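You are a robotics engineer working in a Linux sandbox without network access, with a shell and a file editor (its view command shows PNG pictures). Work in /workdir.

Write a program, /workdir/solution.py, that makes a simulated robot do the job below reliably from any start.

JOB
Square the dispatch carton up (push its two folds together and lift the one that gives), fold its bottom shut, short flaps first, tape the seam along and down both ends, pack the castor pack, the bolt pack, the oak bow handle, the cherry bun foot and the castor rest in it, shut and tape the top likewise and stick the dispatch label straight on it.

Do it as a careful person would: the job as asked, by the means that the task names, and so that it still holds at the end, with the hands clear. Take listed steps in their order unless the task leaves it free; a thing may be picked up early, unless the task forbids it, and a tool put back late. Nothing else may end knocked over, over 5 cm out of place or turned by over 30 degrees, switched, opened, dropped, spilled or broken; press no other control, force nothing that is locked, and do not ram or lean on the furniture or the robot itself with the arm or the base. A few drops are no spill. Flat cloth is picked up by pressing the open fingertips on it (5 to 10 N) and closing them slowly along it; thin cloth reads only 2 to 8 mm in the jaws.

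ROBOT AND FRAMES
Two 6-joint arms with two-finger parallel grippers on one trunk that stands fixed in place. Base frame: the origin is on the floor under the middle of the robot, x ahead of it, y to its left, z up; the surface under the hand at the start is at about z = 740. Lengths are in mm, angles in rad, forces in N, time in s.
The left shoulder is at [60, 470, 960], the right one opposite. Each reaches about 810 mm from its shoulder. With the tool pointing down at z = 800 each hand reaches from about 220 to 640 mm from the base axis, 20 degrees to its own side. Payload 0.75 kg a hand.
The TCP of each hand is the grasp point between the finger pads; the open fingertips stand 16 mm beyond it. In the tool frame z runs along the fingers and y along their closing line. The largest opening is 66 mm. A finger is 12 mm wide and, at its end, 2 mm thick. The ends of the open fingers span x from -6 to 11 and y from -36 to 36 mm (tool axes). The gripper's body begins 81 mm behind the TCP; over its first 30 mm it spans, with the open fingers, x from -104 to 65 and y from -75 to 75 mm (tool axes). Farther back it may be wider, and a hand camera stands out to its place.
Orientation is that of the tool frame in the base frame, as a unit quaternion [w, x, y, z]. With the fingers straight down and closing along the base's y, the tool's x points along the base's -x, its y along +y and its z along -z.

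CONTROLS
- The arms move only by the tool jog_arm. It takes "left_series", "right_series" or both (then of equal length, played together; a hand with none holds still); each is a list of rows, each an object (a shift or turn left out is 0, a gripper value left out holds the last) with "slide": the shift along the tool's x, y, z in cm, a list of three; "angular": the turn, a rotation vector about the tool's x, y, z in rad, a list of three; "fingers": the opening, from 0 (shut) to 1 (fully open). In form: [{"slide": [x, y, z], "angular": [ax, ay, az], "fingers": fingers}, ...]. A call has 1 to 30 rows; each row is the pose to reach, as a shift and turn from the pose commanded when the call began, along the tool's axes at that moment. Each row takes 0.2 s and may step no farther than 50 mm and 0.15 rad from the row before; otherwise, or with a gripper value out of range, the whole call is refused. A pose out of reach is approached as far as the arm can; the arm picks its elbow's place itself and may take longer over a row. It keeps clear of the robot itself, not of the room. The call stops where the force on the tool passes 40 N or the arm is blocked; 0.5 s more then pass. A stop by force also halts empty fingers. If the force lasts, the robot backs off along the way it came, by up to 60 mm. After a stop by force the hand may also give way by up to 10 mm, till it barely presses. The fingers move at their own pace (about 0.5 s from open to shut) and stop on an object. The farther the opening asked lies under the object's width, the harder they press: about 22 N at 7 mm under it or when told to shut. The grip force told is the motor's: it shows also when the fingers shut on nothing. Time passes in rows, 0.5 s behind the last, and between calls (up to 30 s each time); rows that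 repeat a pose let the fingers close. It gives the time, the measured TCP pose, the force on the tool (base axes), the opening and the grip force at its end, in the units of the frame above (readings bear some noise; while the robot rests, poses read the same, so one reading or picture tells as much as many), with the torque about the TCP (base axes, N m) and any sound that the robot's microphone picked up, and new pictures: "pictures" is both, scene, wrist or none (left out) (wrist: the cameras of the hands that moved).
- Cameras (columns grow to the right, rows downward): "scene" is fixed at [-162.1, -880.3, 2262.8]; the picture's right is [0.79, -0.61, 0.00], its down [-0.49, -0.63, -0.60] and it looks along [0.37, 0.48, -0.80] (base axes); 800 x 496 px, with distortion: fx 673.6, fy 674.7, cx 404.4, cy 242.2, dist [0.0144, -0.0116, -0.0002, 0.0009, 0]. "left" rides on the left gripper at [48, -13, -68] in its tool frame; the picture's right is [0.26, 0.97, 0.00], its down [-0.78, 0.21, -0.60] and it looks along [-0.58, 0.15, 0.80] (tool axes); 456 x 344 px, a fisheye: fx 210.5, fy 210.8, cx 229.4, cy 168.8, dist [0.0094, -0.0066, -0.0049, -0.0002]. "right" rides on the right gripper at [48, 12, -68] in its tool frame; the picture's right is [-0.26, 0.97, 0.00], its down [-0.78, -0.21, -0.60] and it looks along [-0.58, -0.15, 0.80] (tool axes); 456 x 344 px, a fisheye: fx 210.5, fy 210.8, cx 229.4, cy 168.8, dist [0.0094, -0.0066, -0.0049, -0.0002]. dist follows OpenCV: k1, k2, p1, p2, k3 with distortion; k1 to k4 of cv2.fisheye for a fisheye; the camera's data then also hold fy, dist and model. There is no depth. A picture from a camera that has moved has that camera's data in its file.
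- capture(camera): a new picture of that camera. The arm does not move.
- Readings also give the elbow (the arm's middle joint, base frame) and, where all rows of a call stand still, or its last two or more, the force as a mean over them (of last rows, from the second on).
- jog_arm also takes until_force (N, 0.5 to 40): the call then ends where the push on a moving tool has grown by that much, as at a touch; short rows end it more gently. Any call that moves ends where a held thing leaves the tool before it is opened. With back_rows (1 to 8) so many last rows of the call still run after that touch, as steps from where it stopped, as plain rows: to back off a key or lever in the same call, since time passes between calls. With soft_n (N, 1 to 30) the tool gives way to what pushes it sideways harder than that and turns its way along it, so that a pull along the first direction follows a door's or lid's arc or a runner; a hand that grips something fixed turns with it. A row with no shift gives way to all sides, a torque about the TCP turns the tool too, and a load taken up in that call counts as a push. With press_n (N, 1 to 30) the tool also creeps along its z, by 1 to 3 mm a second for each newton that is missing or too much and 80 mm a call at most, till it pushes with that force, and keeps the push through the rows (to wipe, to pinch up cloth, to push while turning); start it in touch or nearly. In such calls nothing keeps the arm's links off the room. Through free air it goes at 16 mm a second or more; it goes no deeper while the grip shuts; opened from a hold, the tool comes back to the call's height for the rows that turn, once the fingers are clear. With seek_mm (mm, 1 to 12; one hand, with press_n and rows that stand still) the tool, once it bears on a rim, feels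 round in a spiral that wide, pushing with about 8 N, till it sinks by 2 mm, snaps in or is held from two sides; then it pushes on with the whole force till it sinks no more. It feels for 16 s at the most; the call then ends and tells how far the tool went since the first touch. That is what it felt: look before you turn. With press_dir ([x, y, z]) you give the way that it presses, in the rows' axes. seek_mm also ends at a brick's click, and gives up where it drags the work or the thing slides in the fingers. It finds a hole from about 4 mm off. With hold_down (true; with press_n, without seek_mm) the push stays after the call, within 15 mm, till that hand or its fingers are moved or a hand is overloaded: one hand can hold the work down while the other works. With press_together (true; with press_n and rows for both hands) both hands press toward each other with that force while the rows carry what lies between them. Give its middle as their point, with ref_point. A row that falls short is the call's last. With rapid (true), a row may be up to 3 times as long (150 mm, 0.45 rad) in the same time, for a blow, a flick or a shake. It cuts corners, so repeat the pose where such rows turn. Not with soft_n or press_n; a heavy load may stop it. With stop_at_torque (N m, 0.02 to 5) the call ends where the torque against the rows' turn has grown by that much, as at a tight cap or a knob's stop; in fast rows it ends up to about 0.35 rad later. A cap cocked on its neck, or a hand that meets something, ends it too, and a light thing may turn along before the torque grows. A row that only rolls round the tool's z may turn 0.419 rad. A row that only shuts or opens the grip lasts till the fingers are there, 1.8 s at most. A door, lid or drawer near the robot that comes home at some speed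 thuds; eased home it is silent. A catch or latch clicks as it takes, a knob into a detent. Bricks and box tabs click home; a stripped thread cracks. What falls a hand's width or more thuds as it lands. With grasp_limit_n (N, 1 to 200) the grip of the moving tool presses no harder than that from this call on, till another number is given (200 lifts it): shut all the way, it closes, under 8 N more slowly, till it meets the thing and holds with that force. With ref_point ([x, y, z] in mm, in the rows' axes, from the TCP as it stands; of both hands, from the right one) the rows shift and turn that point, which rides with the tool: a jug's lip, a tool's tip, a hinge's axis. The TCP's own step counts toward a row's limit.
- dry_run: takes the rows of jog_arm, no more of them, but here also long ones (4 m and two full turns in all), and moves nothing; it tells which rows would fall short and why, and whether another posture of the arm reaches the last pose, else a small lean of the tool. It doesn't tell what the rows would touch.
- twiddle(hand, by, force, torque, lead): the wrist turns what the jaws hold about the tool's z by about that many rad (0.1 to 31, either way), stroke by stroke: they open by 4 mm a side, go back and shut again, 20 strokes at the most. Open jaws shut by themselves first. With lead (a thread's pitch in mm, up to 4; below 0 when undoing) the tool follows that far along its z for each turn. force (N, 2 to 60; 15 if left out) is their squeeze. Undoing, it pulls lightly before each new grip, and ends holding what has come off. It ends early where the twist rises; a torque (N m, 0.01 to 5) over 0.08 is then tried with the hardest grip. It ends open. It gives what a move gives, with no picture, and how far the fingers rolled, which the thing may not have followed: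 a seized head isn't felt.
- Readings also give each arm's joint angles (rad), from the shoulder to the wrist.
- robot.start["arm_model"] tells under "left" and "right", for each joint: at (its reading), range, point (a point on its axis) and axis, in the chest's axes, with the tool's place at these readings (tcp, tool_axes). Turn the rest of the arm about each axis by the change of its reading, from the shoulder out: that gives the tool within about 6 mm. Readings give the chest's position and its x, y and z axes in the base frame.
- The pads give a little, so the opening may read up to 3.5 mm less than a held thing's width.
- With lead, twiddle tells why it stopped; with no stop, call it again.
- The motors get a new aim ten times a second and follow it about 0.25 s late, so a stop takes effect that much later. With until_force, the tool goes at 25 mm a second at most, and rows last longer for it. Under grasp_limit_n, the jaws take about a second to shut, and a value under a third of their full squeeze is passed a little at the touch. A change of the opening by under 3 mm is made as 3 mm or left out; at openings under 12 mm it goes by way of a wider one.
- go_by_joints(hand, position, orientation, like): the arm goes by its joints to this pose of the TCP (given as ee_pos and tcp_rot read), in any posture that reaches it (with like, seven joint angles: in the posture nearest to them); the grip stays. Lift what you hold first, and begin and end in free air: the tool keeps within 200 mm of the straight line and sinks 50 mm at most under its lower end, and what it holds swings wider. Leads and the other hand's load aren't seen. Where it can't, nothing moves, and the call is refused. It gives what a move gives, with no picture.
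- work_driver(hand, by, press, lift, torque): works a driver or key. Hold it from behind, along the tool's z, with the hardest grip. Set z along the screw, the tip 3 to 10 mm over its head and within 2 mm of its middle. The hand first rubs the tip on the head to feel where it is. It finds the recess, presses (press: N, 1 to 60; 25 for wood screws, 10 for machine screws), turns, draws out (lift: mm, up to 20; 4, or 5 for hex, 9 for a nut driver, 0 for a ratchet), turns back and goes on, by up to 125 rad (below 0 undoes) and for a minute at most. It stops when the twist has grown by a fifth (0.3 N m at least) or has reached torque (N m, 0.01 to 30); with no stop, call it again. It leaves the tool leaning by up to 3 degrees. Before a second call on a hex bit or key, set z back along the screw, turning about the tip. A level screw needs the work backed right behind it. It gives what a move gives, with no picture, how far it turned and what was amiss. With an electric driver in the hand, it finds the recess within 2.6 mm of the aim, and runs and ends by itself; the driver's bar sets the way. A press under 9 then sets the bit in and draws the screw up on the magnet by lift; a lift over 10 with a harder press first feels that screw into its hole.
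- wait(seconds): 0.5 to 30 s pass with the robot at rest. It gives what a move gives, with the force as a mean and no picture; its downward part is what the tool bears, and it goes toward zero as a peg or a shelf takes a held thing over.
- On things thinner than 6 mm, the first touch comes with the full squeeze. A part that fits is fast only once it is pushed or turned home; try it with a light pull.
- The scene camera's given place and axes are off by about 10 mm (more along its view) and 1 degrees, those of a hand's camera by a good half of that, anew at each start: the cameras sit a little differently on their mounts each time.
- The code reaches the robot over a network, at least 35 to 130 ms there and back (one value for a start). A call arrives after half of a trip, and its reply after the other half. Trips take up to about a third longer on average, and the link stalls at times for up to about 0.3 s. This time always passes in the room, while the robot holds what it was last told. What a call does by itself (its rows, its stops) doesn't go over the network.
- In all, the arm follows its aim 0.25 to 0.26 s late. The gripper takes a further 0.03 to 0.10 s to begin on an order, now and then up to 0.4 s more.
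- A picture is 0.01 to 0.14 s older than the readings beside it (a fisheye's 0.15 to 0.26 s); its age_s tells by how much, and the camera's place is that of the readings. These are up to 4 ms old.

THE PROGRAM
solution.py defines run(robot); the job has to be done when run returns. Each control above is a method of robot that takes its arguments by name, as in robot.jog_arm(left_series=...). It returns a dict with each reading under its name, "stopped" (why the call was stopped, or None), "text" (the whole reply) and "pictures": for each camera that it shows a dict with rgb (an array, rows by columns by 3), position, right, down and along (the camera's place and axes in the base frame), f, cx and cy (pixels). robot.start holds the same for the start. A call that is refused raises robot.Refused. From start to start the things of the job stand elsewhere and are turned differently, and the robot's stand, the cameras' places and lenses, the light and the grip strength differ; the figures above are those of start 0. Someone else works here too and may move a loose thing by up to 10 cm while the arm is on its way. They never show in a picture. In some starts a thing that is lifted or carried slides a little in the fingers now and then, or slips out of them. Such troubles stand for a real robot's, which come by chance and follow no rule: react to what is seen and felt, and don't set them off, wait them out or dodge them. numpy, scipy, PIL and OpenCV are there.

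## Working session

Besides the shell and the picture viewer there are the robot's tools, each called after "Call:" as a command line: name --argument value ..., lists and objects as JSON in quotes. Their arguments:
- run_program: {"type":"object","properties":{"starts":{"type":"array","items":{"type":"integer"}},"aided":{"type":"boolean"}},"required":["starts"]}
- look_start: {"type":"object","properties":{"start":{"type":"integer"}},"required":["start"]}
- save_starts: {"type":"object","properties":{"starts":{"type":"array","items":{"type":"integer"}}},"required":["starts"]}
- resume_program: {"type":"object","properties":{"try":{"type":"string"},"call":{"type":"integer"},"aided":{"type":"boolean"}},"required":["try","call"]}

Start 0 reads:
t: 0.0
left_ee_pos: [342.6, 239.5, 991.6]
left_tcp_rot: [-0.007, 0.002, 1.0, 0.007]
left_force: [0.2, -0.1, 0.0]
left_torque: [-0.03, -0.02, 0.0]
left_grip_width: 66.0
left_finger_force: 0.0
left_joint angles: [0.686, 0.054, 0.0, 1.735, 0.0, 1.374, 0.681]
left_elbow: [119.0, 422.0, 1255.8]
right_ee_pos: [350.4, -19.9, 984.3]
right_tcp_rot: [-0.008, -0.004, 1.0, -0.011]
right_force: [-0.2, -0.2, 0.8]
right_torque: [0.0, 0.0, 0.02]
right_grip_width: 66.0
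right_finger_force: 0.0
right_joint angles: [0.997, 0.724, 0.0, 0.719, 0.002, 1.726, 0.988]
right_elbow: [191.9, -266.0, 1145.0]
chest position: [-0.1, 0.1, 960.0]
chest axes: [[1.0, 0.0, 0.0], [0.0, 1.0, 0.0], [0.0, 0.0, 1.0]]
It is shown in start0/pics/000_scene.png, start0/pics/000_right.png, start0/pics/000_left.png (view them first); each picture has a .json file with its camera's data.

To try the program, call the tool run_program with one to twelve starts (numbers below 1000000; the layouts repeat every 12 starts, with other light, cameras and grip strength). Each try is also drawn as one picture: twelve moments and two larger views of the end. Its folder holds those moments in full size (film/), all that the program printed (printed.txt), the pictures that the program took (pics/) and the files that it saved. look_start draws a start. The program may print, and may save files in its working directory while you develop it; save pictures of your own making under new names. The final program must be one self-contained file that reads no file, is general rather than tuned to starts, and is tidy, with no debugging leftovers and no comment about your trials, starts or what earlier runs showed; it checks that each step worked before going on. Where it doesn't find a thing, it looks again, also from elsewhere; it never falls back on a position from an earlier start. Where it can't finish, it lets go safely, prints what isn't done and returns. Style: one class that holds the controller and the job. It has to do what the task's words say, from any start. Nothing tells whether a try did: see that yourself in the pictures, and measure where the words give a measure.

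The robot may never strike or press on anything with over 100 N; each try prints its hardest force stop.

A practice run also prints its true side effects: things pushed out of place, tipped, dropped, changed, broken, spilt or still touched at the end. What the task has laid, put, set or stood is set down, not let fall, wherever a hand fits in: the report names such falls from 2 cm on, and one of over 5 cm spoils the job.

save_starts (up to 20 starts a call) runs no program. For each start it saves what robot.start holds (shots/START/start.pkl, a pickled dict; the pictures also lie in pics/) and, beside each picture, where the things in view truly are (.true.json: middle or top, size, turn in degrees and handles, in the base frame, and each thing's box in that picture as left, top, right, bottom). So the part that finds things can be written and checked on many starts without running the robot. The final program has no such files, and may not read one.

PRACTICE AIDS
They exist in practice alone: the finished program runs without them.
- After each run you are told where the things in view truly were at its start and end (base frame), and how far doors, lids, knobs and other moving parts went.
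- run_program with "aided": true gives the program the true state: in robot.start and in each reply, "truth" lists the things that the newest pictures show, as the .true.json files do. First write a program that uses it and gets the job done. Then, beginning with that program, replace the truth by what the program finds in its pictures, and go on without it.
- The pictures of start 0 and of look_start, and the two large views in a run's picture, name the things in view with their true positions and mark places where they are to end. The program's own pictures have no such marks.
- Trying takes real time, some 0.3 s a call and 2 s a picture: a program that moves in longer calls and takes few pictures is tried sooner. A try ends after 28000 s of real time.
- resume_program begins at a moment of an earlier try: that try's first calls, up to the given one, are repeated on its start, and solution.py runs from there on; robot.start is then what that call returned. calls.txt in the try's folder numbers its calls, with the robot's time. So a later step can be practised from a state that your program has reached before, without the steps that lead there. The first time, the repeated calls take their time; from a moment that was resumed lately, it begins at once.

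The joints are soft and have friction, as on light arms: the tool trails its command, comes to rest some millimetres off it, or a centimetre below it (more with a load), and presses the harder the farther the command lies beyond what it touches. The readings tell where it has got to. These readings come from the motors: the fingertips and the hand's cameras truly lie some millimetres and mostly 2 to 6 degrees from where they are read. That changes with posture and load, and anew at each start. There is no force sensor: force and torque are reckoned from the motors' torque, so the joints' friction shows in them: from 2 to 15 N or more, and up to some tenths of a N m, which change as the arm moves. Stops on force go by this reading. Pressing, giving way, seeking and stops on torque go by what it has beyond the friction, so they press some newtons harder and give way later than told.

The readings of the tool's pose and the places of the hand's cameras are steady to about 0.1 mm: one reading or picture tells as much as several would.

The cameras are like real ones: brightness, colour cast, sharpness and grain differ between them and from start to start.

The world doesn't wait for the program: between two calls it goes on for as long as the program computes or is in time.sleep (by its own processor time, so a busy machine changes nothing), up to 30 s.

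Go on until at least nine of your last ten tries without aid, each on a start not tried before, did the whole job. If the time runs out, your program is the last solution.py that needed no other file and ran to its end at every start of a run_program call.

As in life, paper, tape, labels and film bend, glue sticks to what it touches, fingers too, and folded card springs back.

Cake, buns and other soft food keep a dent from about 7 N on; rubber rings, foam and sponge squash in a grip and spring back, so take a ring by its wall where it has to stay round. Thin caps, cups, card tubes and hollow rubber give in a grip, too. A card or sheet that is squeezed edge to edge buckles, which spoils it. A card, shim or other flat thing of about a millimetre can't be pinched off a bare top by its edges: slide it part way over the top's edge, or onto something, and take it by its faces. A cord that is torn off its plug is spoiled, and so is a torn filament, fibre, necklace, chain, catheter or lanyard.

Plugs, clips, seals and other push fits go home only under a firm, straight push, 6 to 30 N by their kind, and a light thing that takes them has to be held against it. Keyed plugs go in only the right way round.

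```bash
cd /workdir; ls -laR . | head -50; cat start0/pics/*.json; nproc; free -g; python3 -V
```

```text
.:
total 16
drwxr-xr-x  4 agent agent 4096 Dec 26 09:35 .
drwxr-xr-x 22 root  root  4096 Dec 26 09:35 ..
drwxr-xr-x  2 agent agent 4096 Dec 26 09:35 pics
drwxr-xr-x  3 agent agent 4096 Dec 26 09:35 start0

./pics:
total 8
drwxr-xr-x 2 agent agent 4096 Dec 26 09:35 .
drwxr-xr-x 4 agent agent 4096 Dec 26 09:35 ..

./start0:
total 12
drwxr-xr-x 3 agent agent 4096 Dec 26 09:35 .
drwxr-xr-x 4 agent agent 4096 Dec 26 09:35 ..
drwxr-xr-x 2 agent agent 4096 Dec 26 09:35 pics

./start0/pics:
total 1016
drwxr-xr-x 2 agent agent   4096 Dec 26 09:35 .
drwxr-xr-x 3 agent agent   4096 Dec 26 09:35 ..
-rw-r--r-- 1 agent agent    273 Jan  1  1970 000_left.json
-rw-r--r-- 1 agent agent 203455 Jan  1  1970 000_left.png
-rw-r--r-- 1 agent agent    273 Jan  1  1970 000_right.json
-rw-r--r-- 1 agent agent 198264 Jan  1  1970 000_right.png
-rw-r--r-- 1 agent agent    277 Jan  1  1970 000_scene.json
-rw-r--r-- 1 agent agent 613304 Jan  1  1970 000_scene.png
{"position": [296.1, 225.8, 1059.3], "right": [-0.2531, 0.9673, 0.0162], "down": [0.7851, 0.1955, 0.5878], "along": [0.5653, 0.1615, -0.8089], "f": 210.5, "cx": 229.4, "cy": 168.8, "fy": 210.8, "dist": [0.0094, -0.0066, -0.0049, -0.0002], "model": "fisheye", "age_s": 0.24}{"position": [305.1, -6.8, 1053.4], "right": [0.2459, 0.969, -0.0246], "down": [0.7867, -0.1847, 0.589], "along": [0.5662, -0.1642, -0.8078], "f": 210.5, "cx": 229.4, "cy": 168.8, "fy": 210.8, "dist": [0.0094, -0.0066, -0.0049, -0.0002], "model": "fisheye", "age_s": 0.242}{"position": [-162.1, -880.3, 2262.8], "right": [0.7929, -0.6094, 0.0], "down": [-0.4859, -0.6322, -0.6035], "along": [0.3678, 0.4785, -0.7973], "f": 673.6, "cx": 404.4, "cy": 242.2, "fy": 674.7, "dist":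 [0.0144, -0.0116, -0.0002, 0.0009, 0], "model": "radial", "age_s": 0.111}2
               total        used        free      shared  buff/cache   available
Mem:               3           0           3           0           0           3
Swap:              0           0           0
Python 3.13.15
```

View /workdir/start0/pics/000_scene.png

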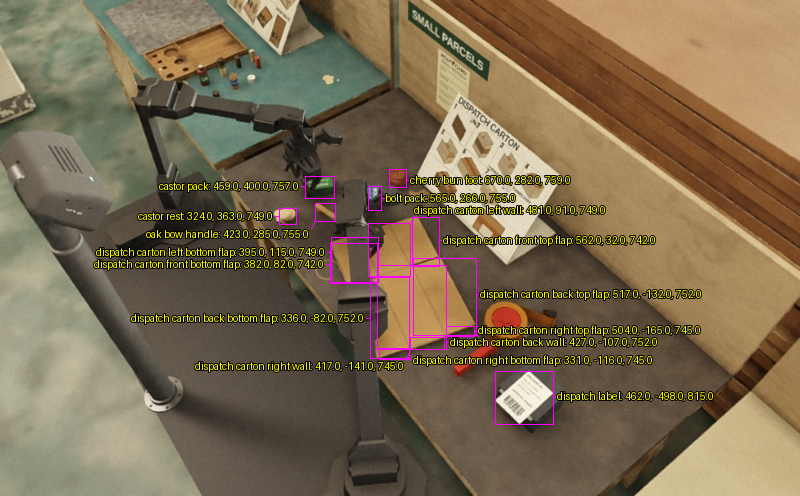

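View /workdir/start0/pics/000_right.png

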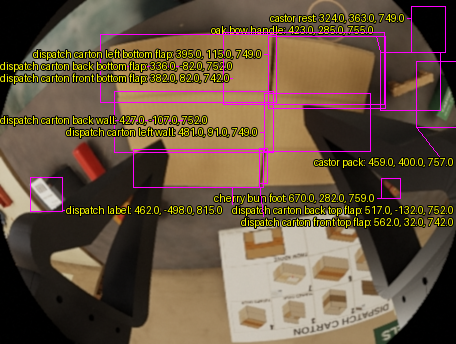

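View /workdir/start0/pics/000_left.png

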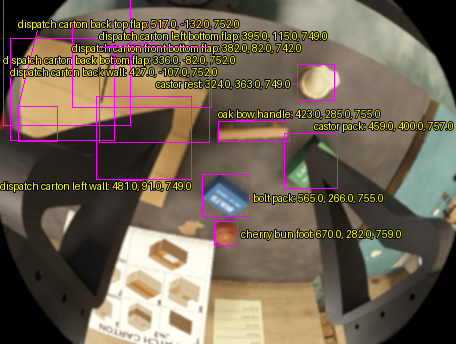

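Call:
save_starts --starts '[0,1,2,3,4,5,6,7,8,9,10,11]'

```text
shots/0: start.pkl, pics/000_scene.true.json, pics/000_right.true.json, pics/000_left.true.json
shots/1: start.pkl, pics/000_scene.true.json, pics/000_right.true.json, pics/000_left.true.json
shots/2: start.pkl, pics/000_scene.true.json, pics/000_right.true.json, pics/000_left.true.json
shots/3: start.pkl, pics/000_scene.true.json, pics/000_right.true.json, pics/000_left.true.json
shots/4: start.pkl, pics/000_scene.true.json, pics/000_right.true.json, pics/000_left.true.json
shots/5: start.pkl, pics/000_scene.true.json, pics/000_right.true.json, pics/000_left.true.json
shots/6: start.pkl, pics/000_scene.true.json, pics/000_right.true.json, pics/000_left.true.json
shots/7: start.pkl, pics/000_scene.true.json, pics/000_right.true.json, pics/000_left.true.json
shots/8: start.pkl, pics/000_scene.true.json, pics/000_right.true.json, pics/000_left.true.json
shots/9: start.pkl, pics/000_scene.true.json, pics/000_right.true.json, pics/000_left.true.json
shots/10: start.pkl, pics/000_scene.true.json, pics/000_right.true.json, pics/000_left.true.json
shots/11: start.pkl, pics/000_scene.true.json, pics/000_right.true.json, pics/000_left.true.json
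```

```bash
cd /workdir; ls -R shots/0; cat shots/0/pics/000_scene.true.json; echo; python3 -c "
import pickle,pprint
d=pickle.load(open('shots/0/start.pkl','rb'))
for k,v in d.items():
    if k=='pictures':
        for c,p in v.items(): print(c,{a:(b.shape if hasattr(b,'shape') and b.ndim>1 else b) for a,b in p.items()})
    else: print(k, v)
"; pip list 2>/dev/null
```

```text
shots/0:
pics
start.pkl

shots/0/pics:
000_left.json
000_left.png
000_left.true.json
000_right.json
000_right.png
000_right.true.json
000_scene.json
000_scene.png
000_scene.true.json
{"time_s": 0.0, "things": [{"name": "castor pack", "centre": [459.0, 400.0, 757.0], "size": [85.0, 45.0, 34.0], "yaw": 156.0, "tilt": 0, "foot_top_z": [740.0, 774.0], "box": [305, 176, 334, 198]}, {"name": "bolt pack", "centre": [565.0, 266.0, 755.0], "size": [75.0, 48.0, 30.0], "yaw": -123.0, "tilt": 0, "foot_top_z": [740.0, 770.0], "box": [368, 186, 381, 210]}, {"name": "oak bow handle", "centre": [423.0, 285.0, 755.0], "size": [110.0, 16.0, 30.0], "yaw": 104.0, "tilt": 0, "foot_top_z": [740.0, 770.0], "box": [315, 203, 335, 221]}, {"name": "cherry bun foot", "centre": [670.0, 282.0, 759.0], "size": [54.0, 54.0, 38.0], "yaw": -176.0, "tilt": 0, "foot_top_z": [740.0, 778.0], "box": [389, 169, 406, 187]}, {"name": "castor rest", "centre": [324.0, 363.0, 749.0], "size": [50.0, 50.0, 19.0], "yaw": -139.0, "tilt": 0, "foot_top_z": [740.0, 759.0], "box": [279, 208, 296, 224]}, {"name": "dispatch label", "centre": [462.0, -498.0, 815.0], "size": [76.0, 114.0, 0.0], "yaw": -86.0, "tilt": 0, "foot_top_z": [814.0, 816.0], "box": [495, 371, 553, 424]}, {"name": "dispatch carton back bottom flap", "centre": [336.0, -82.0, 752.0], "handles": [[292.0, -110.0, 752.0]], "moves": "turns", "axis": [-0.27, -0.96, 0.0], "pivot": [378.0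, -93.0, 752.0], "now": 0.0, "shut_open": [90.0, 0.0], "box": [370, 277, 409, 358]}, {"name": "dispatch carton right bottom flap", "centre": [331.0, -116.0, 745.0], "handles": [[304.0, -81.0, 744.0]], "moves": "turns", "axis": [0.27, 0.96, -0.03], "pivot": [372.0, -128.0, 745.0], "now": -0.0, "shut_open": [90.0, 0.0], "box": [379, 348, 409, 359]}, {"name": "dispatch carton back wall", "centre": [427.0, -107.0, 752.0], "moves": "turns", "axis": [-0.96, 0.27, 0.0], "pivot": [395.0, -222.0, 750.0], "now": 178.0, "shut_open": [90.0, 0.0], "box": [377, 265, 446, 349]}, {"name": "dispatch carton front bottom flap", "centre": [382.0, 82.0, 742.0], "handles": [[358.0, 129.0, 742.0]], "moves": "turns", "axis": [0.27, 0.96, 0.0], "pivot": [423.0, 71.0, 742.0], "now": 0.0, "shut_open": [90.0, 0.0], "box": [330, 243, 377, 283]}, {"name": "dispatch carton left bottom flap", "centre": [395.0, 115.0, 749.0], "handles": [[354.0, 98.0, 750.0]], "moves": "turns", "axis": [-0.27, -0.96, 0.03], "pivot": [436.0, 103.0, 749.0], "now": 0.0, "shut_open": [90.0, 0.0], "box": [331, 237, 378, 282]}, {"name": "dispatch carton right wall", "centre": [417.0, -141.0, 745.0], "moves": "turns", "axis": [-0.96, 0.27, 0.0], "pivot": [440.0, -59.0, 743.0], "now": 2.0, "shut_open": [90.0, 0.0], "box": [410, 337, 444, 349]}, {"name": "dispatch carton left wall", "centre": [481.0, 91.0, 749.0], "moves": "turns", "axis": [-0.96, 0.27, 0.0], "pivot": [459.0, 9.0, 750.0], "now": 2.0, "shut_open": [90.0, 0.0], "box": [368, 223, 410, 276]}, {"name": "dispatch carton back top flap", "centre": [517.0, -132.0, 752.0], "handles": [[551.0, -141.0, 752.0]], "moves": "turns", "axis": [0.27, 0.96, 0.0], "pivot": [475.0, -120.0, 752.0], "now": 0.0, "shut_open": [90.0, 0.0], "box": [413, 258, 476, 335]}, {"name": "dispatch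 carton right top flap", "centre": [504.0, -165.0, 745.0], "handles": [[537.0, -174.0, 745.0]], "moves": "turns", "axis": [-0.27, -0.96, 0.03], "pivot": [462.0, -153.0, 745.0], "now": -0.0, "shut_open": [90.0, 0.0], "box": [446, 326, 474, 336]}, {"name": "dispatch carton front top flap", "centre": [562.0, 32.0, 742.0], "handles": [[596.0, 23.0, 742.0]], "moves": "turns", "axis": [-0.27, -0.96, 0.0], "pivot": [521.0, 44.0, 742.0], "now": 0.0, "shut_open": [90.0, 0.0], "box": [412, 217, 439, 266]}]}
stopped None
text t: 0.0
left_ee_pos: [342.6, 239.5, 991.6]
left_tcp_rot: [-0.007, 0.002, 1.0, 0.007]
left_force: [0.2, -0.1, 0.0]
left_torque: [-0.03, -0.02, 0.0]
left_grip_width: 66.0
left_finger_force: 0.0
left_joint angles: [0.686, 0.054, 0.0, 1.735, 0.0, 1.374, 0.681]
left_elbow: [119.0, 422.0, 1255.8]
right_ee_pos: [350.4, -19.9, 984.3]
right_tcp_rot: [-0.008, -0.004, 1.0, -0.011]
right_force: [-0.2, -0.2, 0.8]
right_torque: [0.0, 0.0, 0.02]
right_grip_width: 66.0
right_finger_force: 0.0
right_joint angles: [0.997, 0.724, 0.0, 0.719, 0.002, 1.726, 0.988]
right_elbow: [191.9, -266.0, 1145.0]
chest position: [-0.1, 0.1, 960.0]
chest axes: [[1.0, 0.0, 0.0], [0.0, 1.0, 0.0], [0.0, 0.0, 1.0]]
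t 0.0
left_ee_pos [342.6, 239.5, 991.6]
left_tcp_rot [-0.007, 0.002, 1.0, 0.007]
left_force [0.2, -0.1, 0.0]
left_torque [-0.03, -0.02, 0.0]
left_grip_width 66.0
left_finger_force 0.0
left_joint angles [0.686, 0.054, 0.0, 1.735, 0.0, 1.374, 0.681]
left_elbow [119.0, 422.0, 1255.8]
right_ee_pos [350.4, -19.9, 984.3]
right_tcp_rot [-0.008, -0.004, 1.0, -0.011]
right_force [-0.2, -0.2, 0.8]
right_torque [0.0, 0.0, 0.02]
right_grip_width 66.0
right_finger_force 0.0
right_joint angles [0.997, 0.724, 0.0, 0.719, 0.002, 1.726, 0.988]
right_elbow [191.9, -266.0, 1145.0]
chest position [-0.1, 0.1, 960.0]
chest axes [[1.0, 0.0, 0.0], [0.0, 1.0, 0.0], [0.0, 0.0, 1.0]]
scene {'position': array([-162.1, -880.3, 2262.8]), 'right': array([ 0.7929, -0.6094,  0.    ]), 'down': array([-0.4859, -0.6322, -0.6035]), 'along': array([ 0.3678,  0.4785, -0.7973]), 'f': 673.6, 'cx': 404.4, 'cy': 242.2, 'fy': 674.7, 'dist': array([ 0.0144, -0.0116, -0.0002,  0.0009,  0.    ]), 'model': 'radial', 'age_s': 0.111, 'rgb': (496, 800, 3)}
right {'position': array([ 305.1,   -6.8, 1053.4]), 'right': array([ 0.2459,  0.969 , -0.0246]), 'down': array([ 0.7867, -0.1847,  0.589 ]), 'along': array([ 0.5662, -0.1642, -0.8078]), 'f': 210.5, 'cx': 229.4, 'cy': 168.8, 'fy': 210.8, 'dist': array([ 0.0094, -0.0066, -0.0049, -0.0002]), 'model': 'fisheye', 'age_s': 0.242, 'rgb': (344, 456, 3)}
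left {'position': array([ 296.1,  225.8, 1059.3]), 'right': array([-0.2531,  0.9673,  0.0162]), 'down': array([0.7851, 0.1955, 0.5878]), 'along': array([ 0.5653,  0.1615, -0.8089]), 'f': 210.5, 'cx': 229.4, 'cy': 168.8, 'fy': 210.8, 'dist': array([ 0.0094, -0.0066, -0.0049, -0.0002]), 'model': 'fisheye', 'age_s': 0.24, 'rgb': (344, 456, 3)}
arm_model {'left': {'at': [0.68522, 0.05463, 0.0, 1.73468, -0.00087, 1.37288, 0.6812], 'range': [[-3.05433, 3.05433], [-1.81514, 1.22173], [0.0, 0.0], [0.03491, 3.10669], [-3.05433, 3.05433], [-1.8326, 2.19911], [-3.05433, 3.05433]], 'point': [[60.0, 470.0, -48.0], [60.0, 470.0, 0.0], [60.0, 470.0, 0.0], [118.7, 422.0, 296.3], [269.9, 298.4, 252.9], [345.5, 236.7, 231.3], [343.9, 238.1, 126.5]], 'axis': [[0.0, 0.0, -1.0], [0.6329, 0.7743, 0.0], [0.0, 0.0, 0.0], [0.6329, 0.7743, 0.0], [-0.7559, 0.6178, 0.2168], [0.633, 0.7742, 0.0008], [0.0154, -0.0137, 0.9998]], 'slides': [False, False, False, False, False, False, False], 'tcp': [342.5, 239.4, 31.5], 'tool_axes': [[-0.9999, 0.0032, 0.0147], [0.0034, 0.9999, 0.0136], [-0.0146, 0.0137, -0.9998]]}, 'right': {'at': [0.99711, 0.72361, 0.0, 0.7182, 0.00209, 1.72543, 0.98716], 'range': [[-3.05433, 3.05433], [-1.81514, 1.22173], [0.0, 0.0], [0.03491, 3.10669], [-3.05433, 3.05433], [-1.8326, 2.19911], [-3.05433, 3.05433]], 'point': [[60.0, -470.0, -48.1], [60.0, -470.0, 0.0], [60.0, -470.0, 0.0], [192.0, -265.7, 185.4], [299.7, -99.1, 211.1], [353.5, -15.8, 224.0], [351.8, -17.9, 119.3]], 'axis': [[0.0, 0.0, 1.0], [-0.8399, 0.5427, 0.0], [0.0, 0.0, 0.0], [-0.8399, 0.5427, 0.0], [0.5382, 0.833, 0.1286], [-0.8401, 0.5425, 0.0021], [-0.0156, -0.0204, -0.9997]], 'slides': [False, False, False, False, False, False, False], 'tcp': [350.4, -19.9, 24.3], 'tool_axes': [[-0.9998, -0.0094, 0.015], [-0.0097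, 0.9997, -0.0203], [-0.0148, -0.0204, -0.9997]]}}
```

```bash
cd /workdir; python3 -c "
from PIL import Image
import pickle
ims=[Image.fromarray(pickle.load(open(f'shots/{i}/start.pkl','rb'))['pictures']['scene']['rgb']) for i in range(12)]
for k in range(2):
    M=Image.new('RGB',(1600,1488))
    for i in range(6): M.paste(ims[k*6+i],((i%2)*800,(i//2)*496))
    M.save(f'/tmp/m{k}.png')
ims[0].crop((250,80,650,470)).resize((1600,1560),Image.LANCZOS).save('/tmp/a.png')
"; python3 -c "import cv2,scipy,numpy;print(cv2.__version__,scipy.__version__,numpy.__version__)"; python3 -c "import matplotlib"; python3 -c "import mujoco"; python3 -c "import torch"; which gcc g++
```

```text
4.12.0 1.16.1 2.3.5Traceback (most recent call last):
  File "<string>", line 1, in <module>
    import matplotlib
ModuleNotFoundError: No module named 'matplotlib'
Traceback (most recent call last):
  File "<string>", line 1, in <module>
    import torch
ModuleNotFoundError: No module named 'torch'
which: no gcc in (/usr/local/sbin:/usr/local/bin:/usr/sbin:/usr/bin:/sbin:/bin)
which: no g++ in (/usr/local/sbin:/usr/local/bin:/usr/sbin:/usr/bin:/sbin:/bin)
```

View /tmp/m0.png

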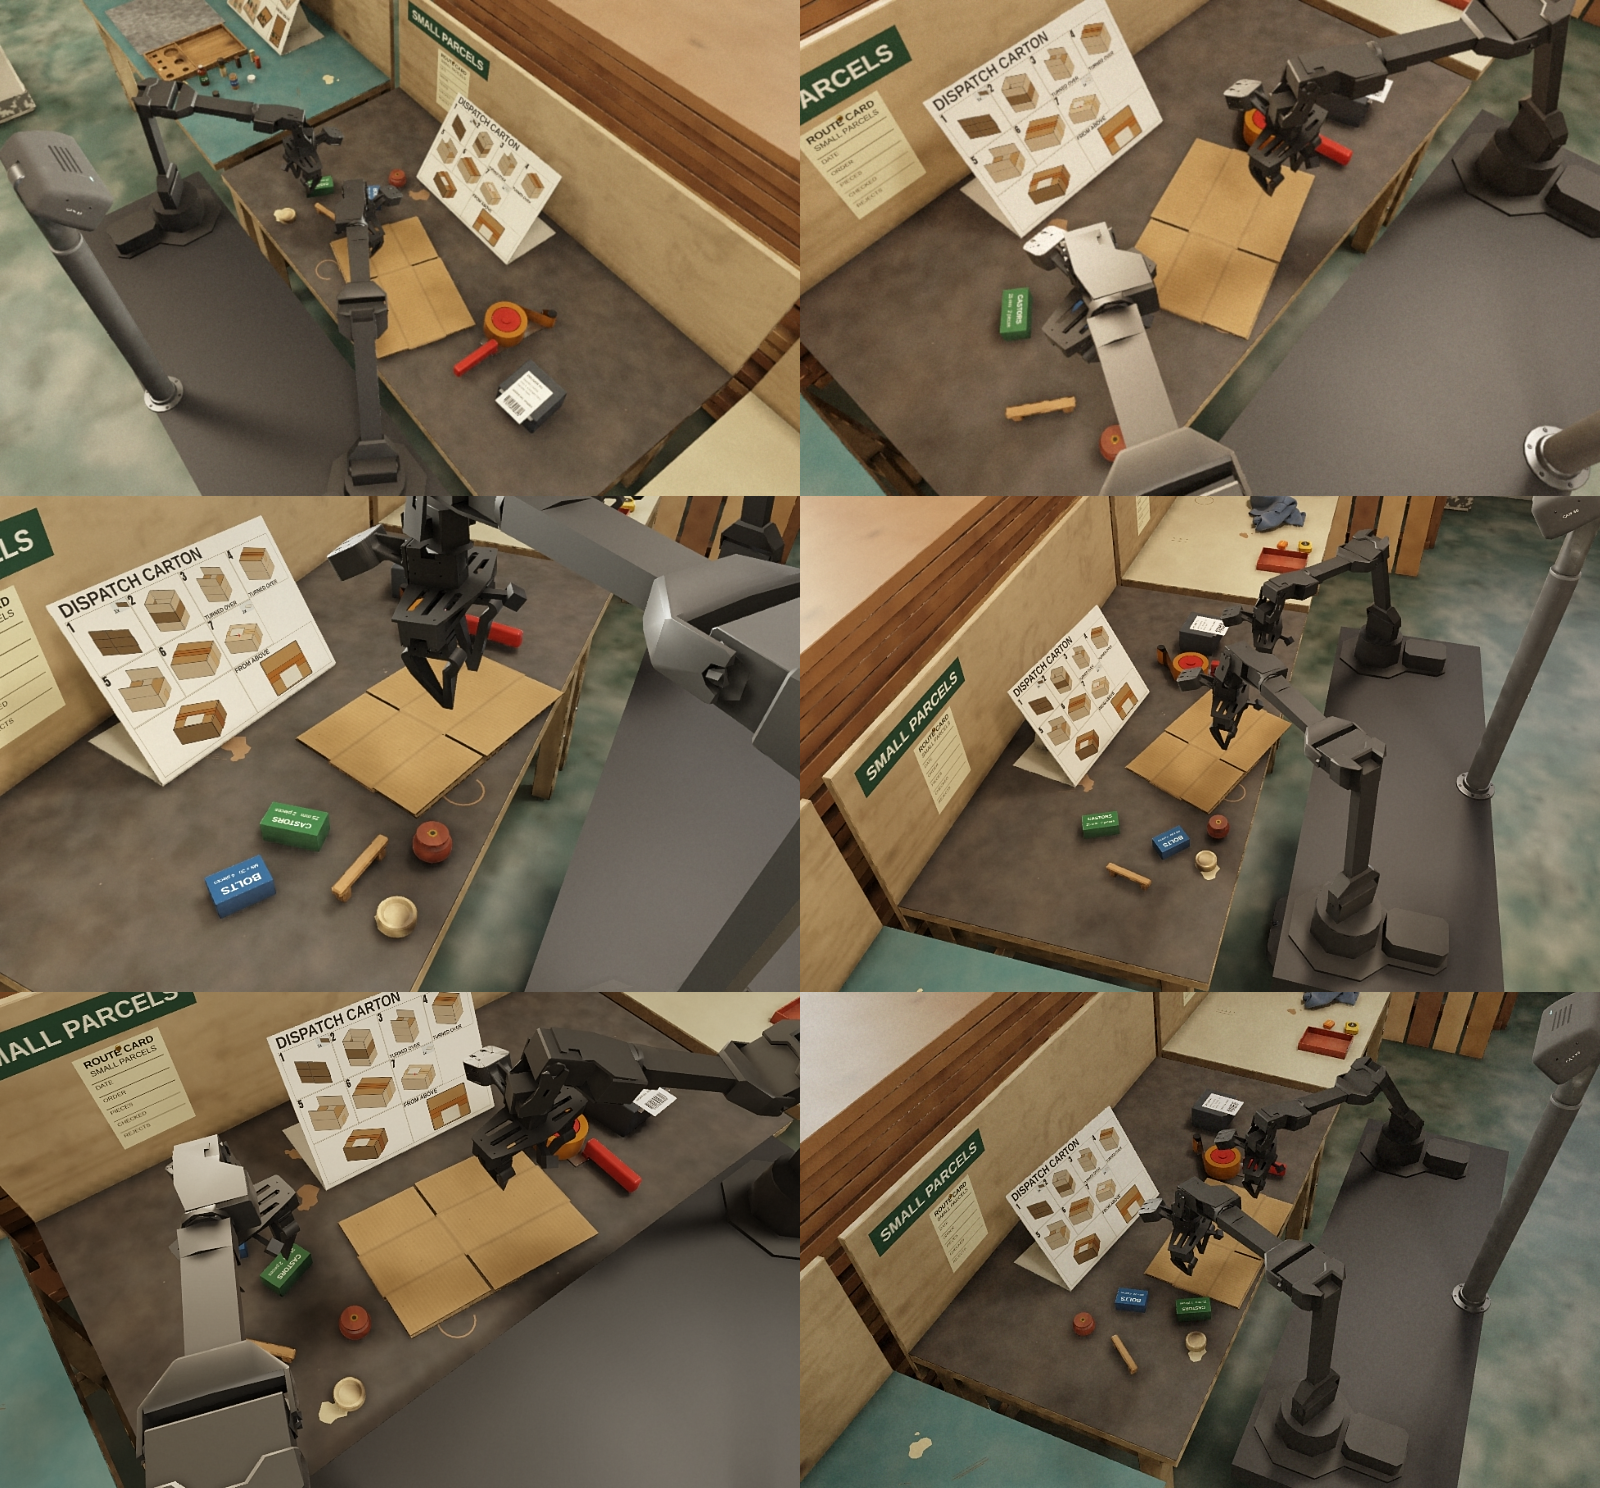

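View /tmp/m1.png

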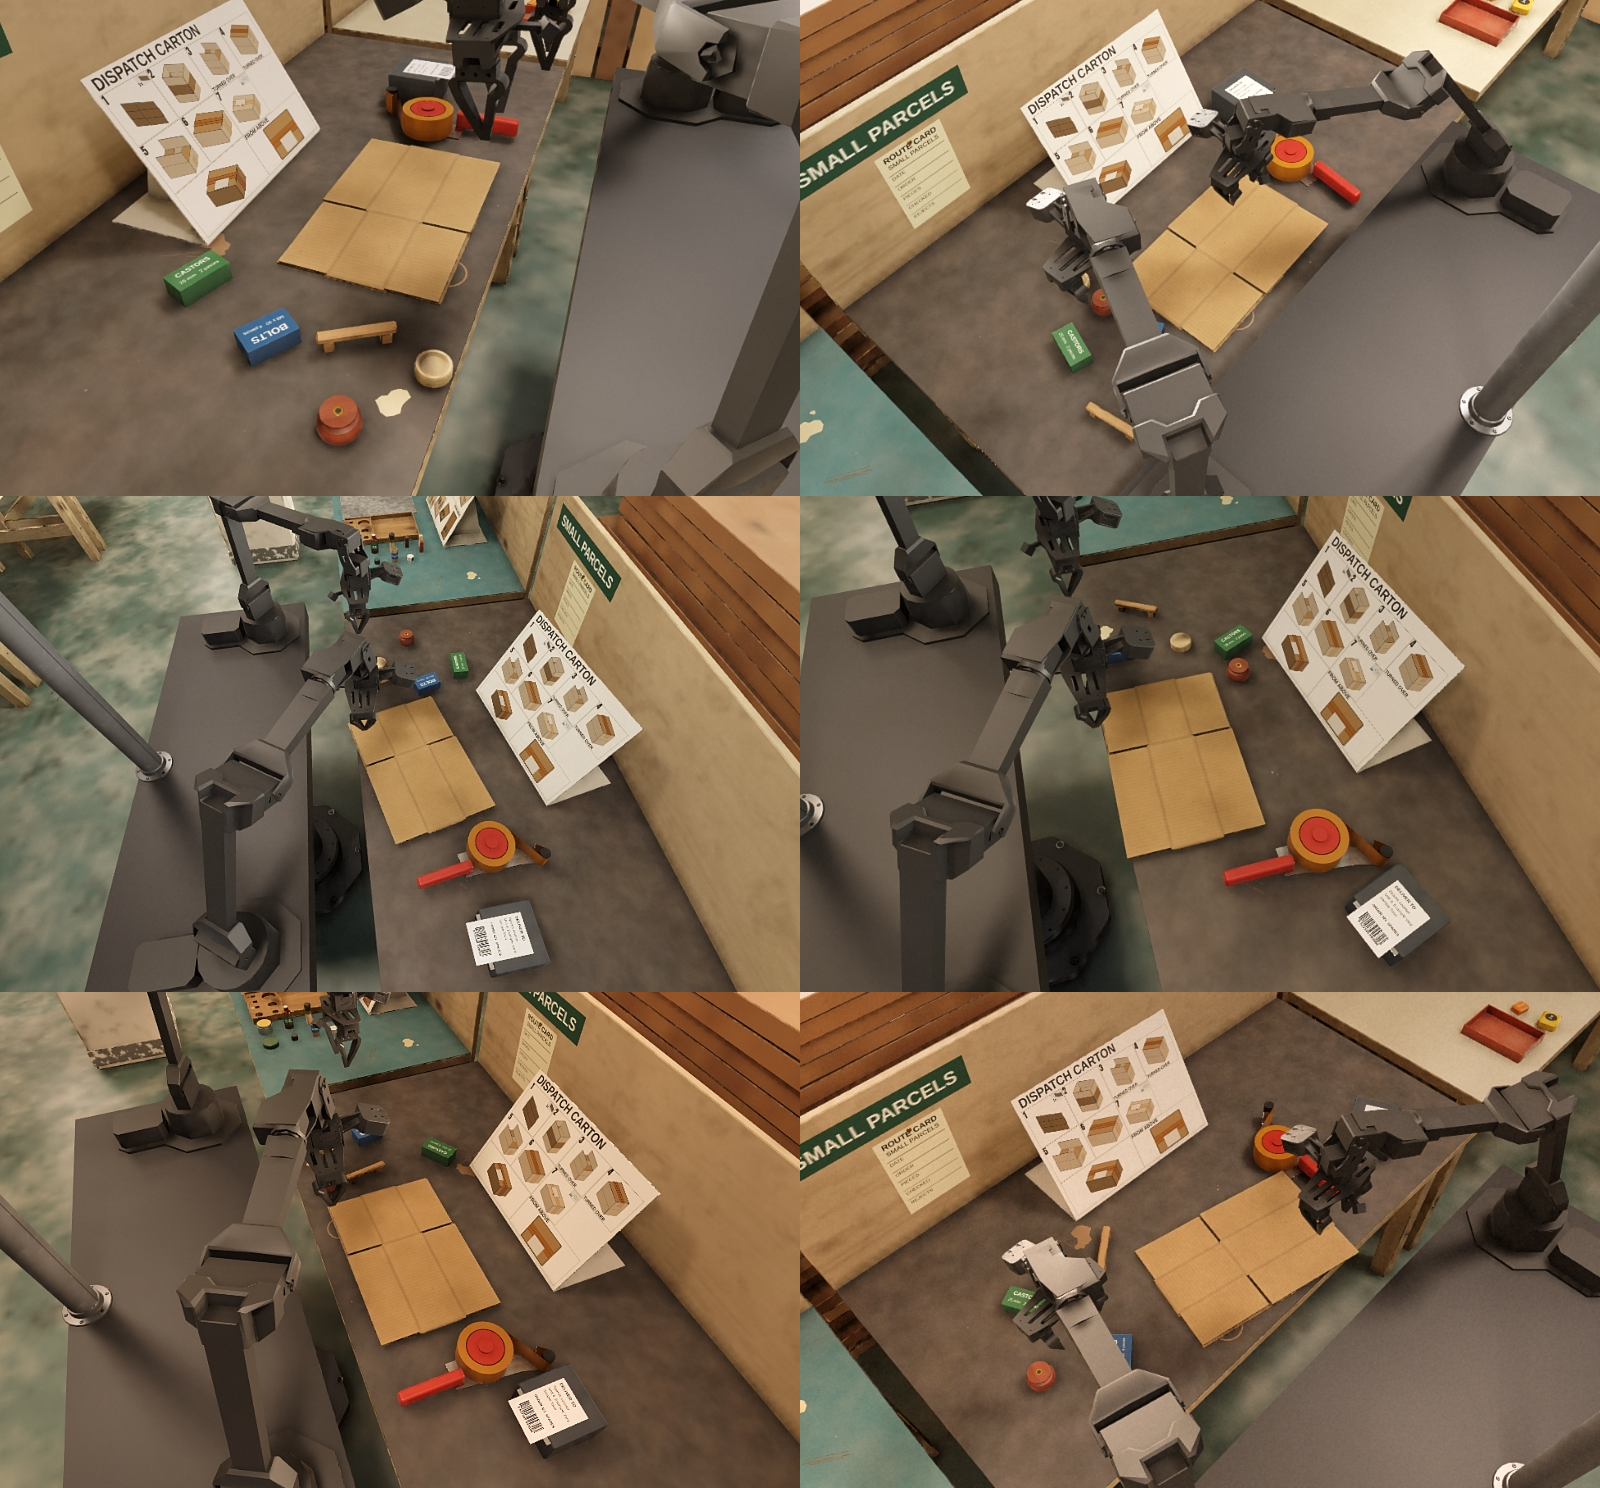

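View /tmp/a.png

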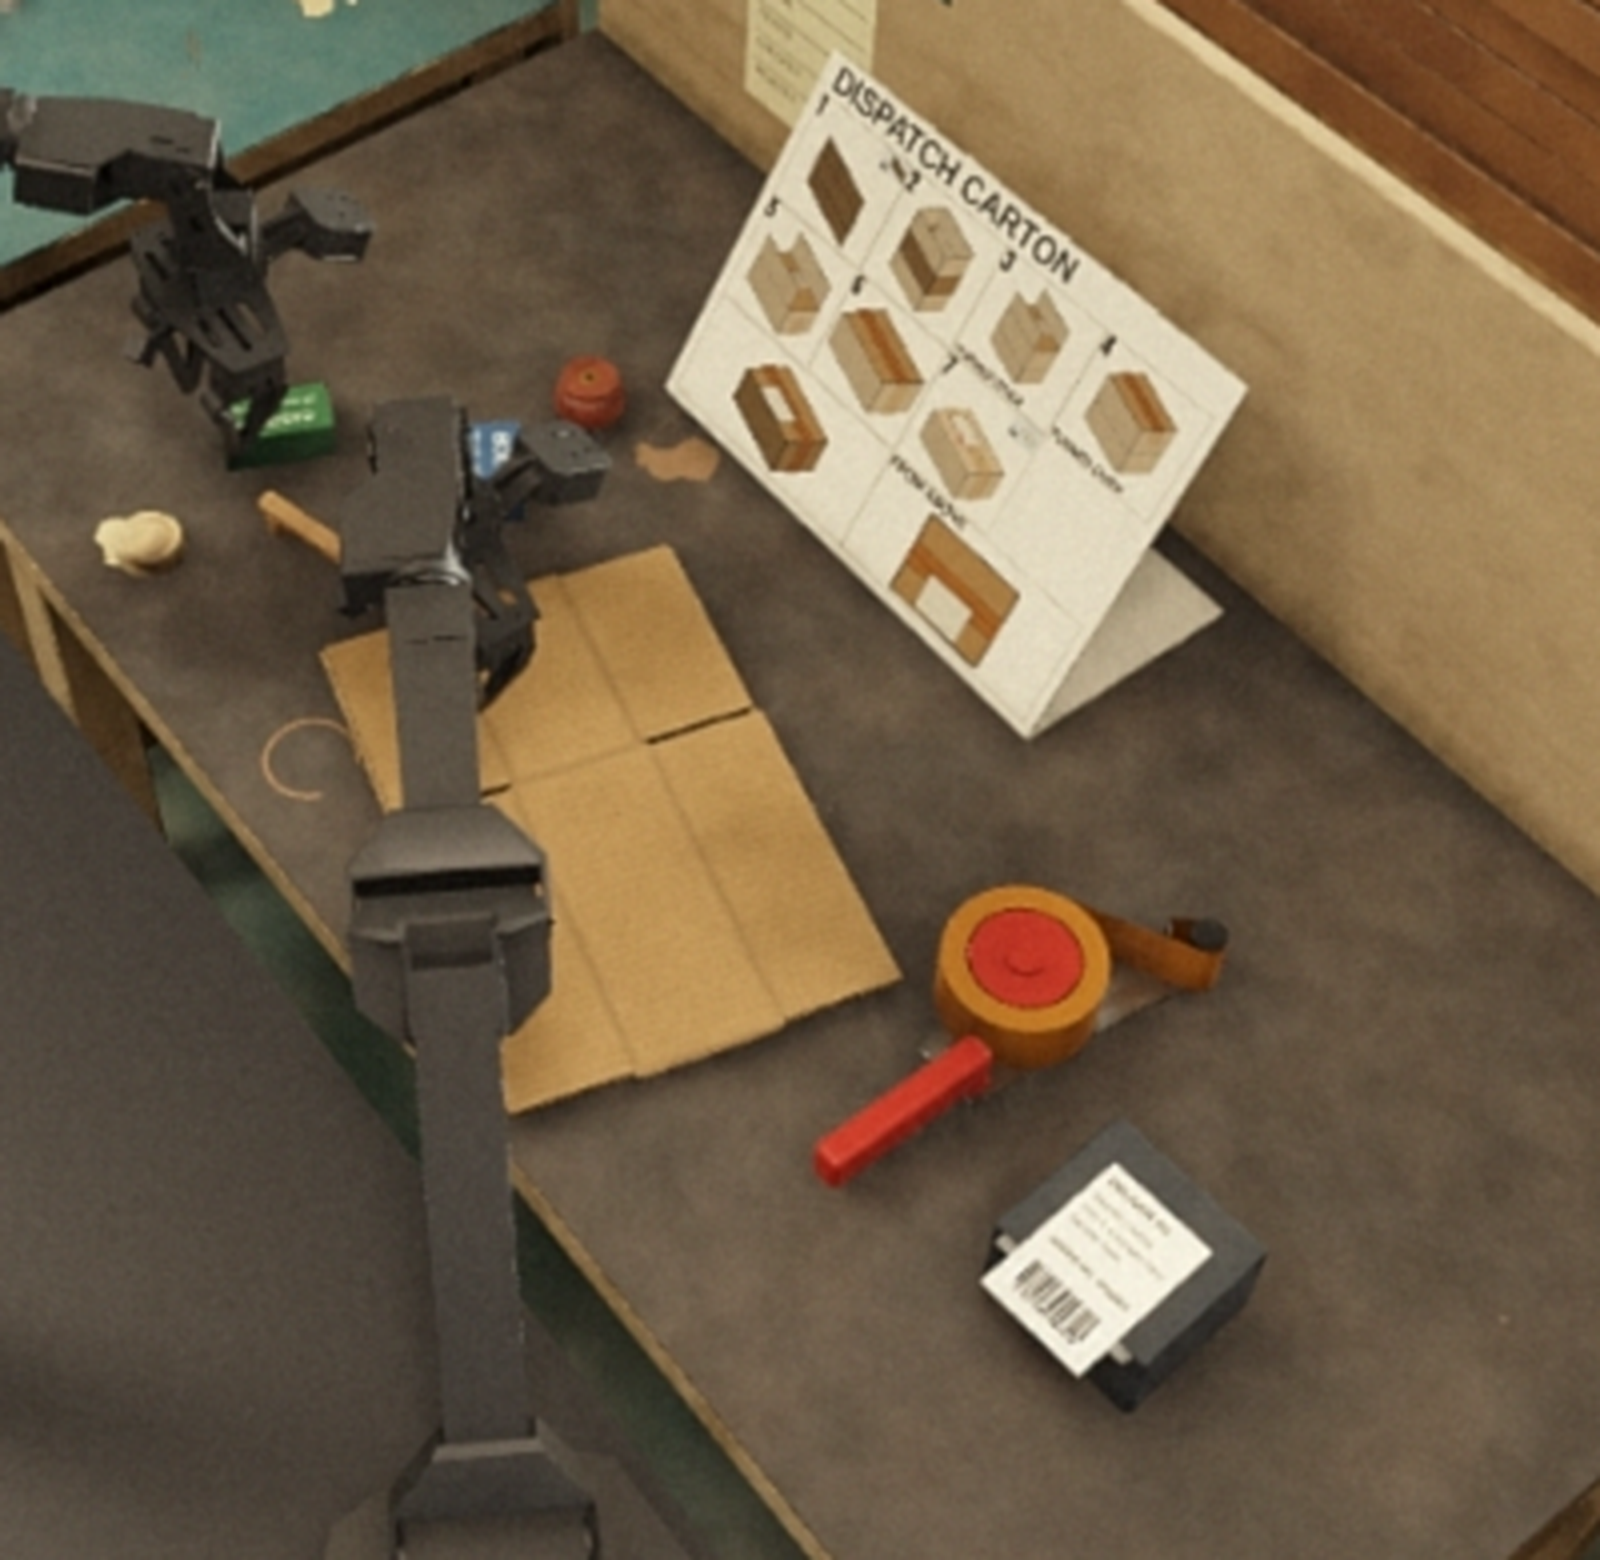

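```bash
cd /workdir; python3 -c "
import json,pickle,numpy as np
for i in range(12):
    T={}
    for c in ['scene','left','right']:
        for t in json.load(open(f'shots/{i}/pics/000_{c}.true.json'))['things']: T[t['name']]=t
    d=pickle.load(open(f'shots/{i}/start.pkl','rb'))
    print('---',i,d['chest position'],d['left_ee_pos'],d['right_ee_pos'],d['pictures']['scene']['position'],d['pictures']['scene']['f'], d['arm_model']['left']['point'][1])
    for n,t in T.items():
        if 'flap' in n: continue
        print('  ',n,t['centre'],t.get('size',''),t.get('yaw',''),t.get('axis',''),t.get('pivot',''),t.get('now',''))
"
python3 -c "
from PIL import Image
import pickle
im=Image.fromarray(pickle.load(open('/workdir/shots/2/start.pkl','rb'))['pictures']['scene']['rgb'])
im.crop((30,10,350,300)).resize((1440,1305),Image.LANCZOS).save('/tmp/a.png')"
```

```text
--- 0 [-0.1, 0.1, 960.0] [342.6, 239.5, 991.6] [350.4, -19.9, 984.3] [-162.1 -880.3 2262.8] 673.6 [60.0, 470.0, 0.0]
   castor pack [459.0, 400.0, 757.0] [85.0, 45.0, 34.0] 156.0   
   bolt pack [565.0, 266.0, 755.0] [75.0, 48.0, 30.0] -123.0   
   oak bow handle [423.0, 285.0, 755.0] [110.0, 16.0, 30.0] 104.0   
   cherry bun foot [670.0, 282.0, 759.0] [54.0, 54.0, 38.0] -176.0   
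   castor rest [324.0, 363.0, 749.0] [50.0, 50.0, 19.0] -139.0   
   dispatch label [462.0, -498.0, 815.0] [76.0, 114.0, 0.0] -86.0   
   dispatch carton back wall [427.0, -107.0, 752.0]   [-0.96, 0.27, 0.0] [395.0, -222.0, 750.0] 178.0
   dispatch carton right wall [417.0, -141.0, 745.0]   [-0.96, 0.27, 0.0] [440.0, -59.0, 743.0] 2.0
   dispatch carton left wall [481.0, 91.0, 749.0]   [-0.96, 0.27, 0.0] [459.0, 9.0, 750.0] 2.0
--- 1 [0.1, 0.1, 960.0] [347.0, 304.6, 990.8] [343.7, -76.5, 976.1] [  59.   486.2 1676.6] 578.3 [60.0, 470.0, 0.0]
   dispatch carton [424.0, 24.0, 742.0] [240.0, 101.0, 4.0] -74.0   
   castor pack [605.0, 327.0, 757.0] [85.0, 45.0, 34.0] 137.0   Traceback (most recent call last):
  File "<string>", line 11, in <module>
    print('  ',n,t['centre'],t.get('size',''),t.get('yaw',''),t.get('axis',''),t.get('pivot',''),t.get('now',''))
                 ~^^^^^^^^^^
KeyError: 'centre'
```

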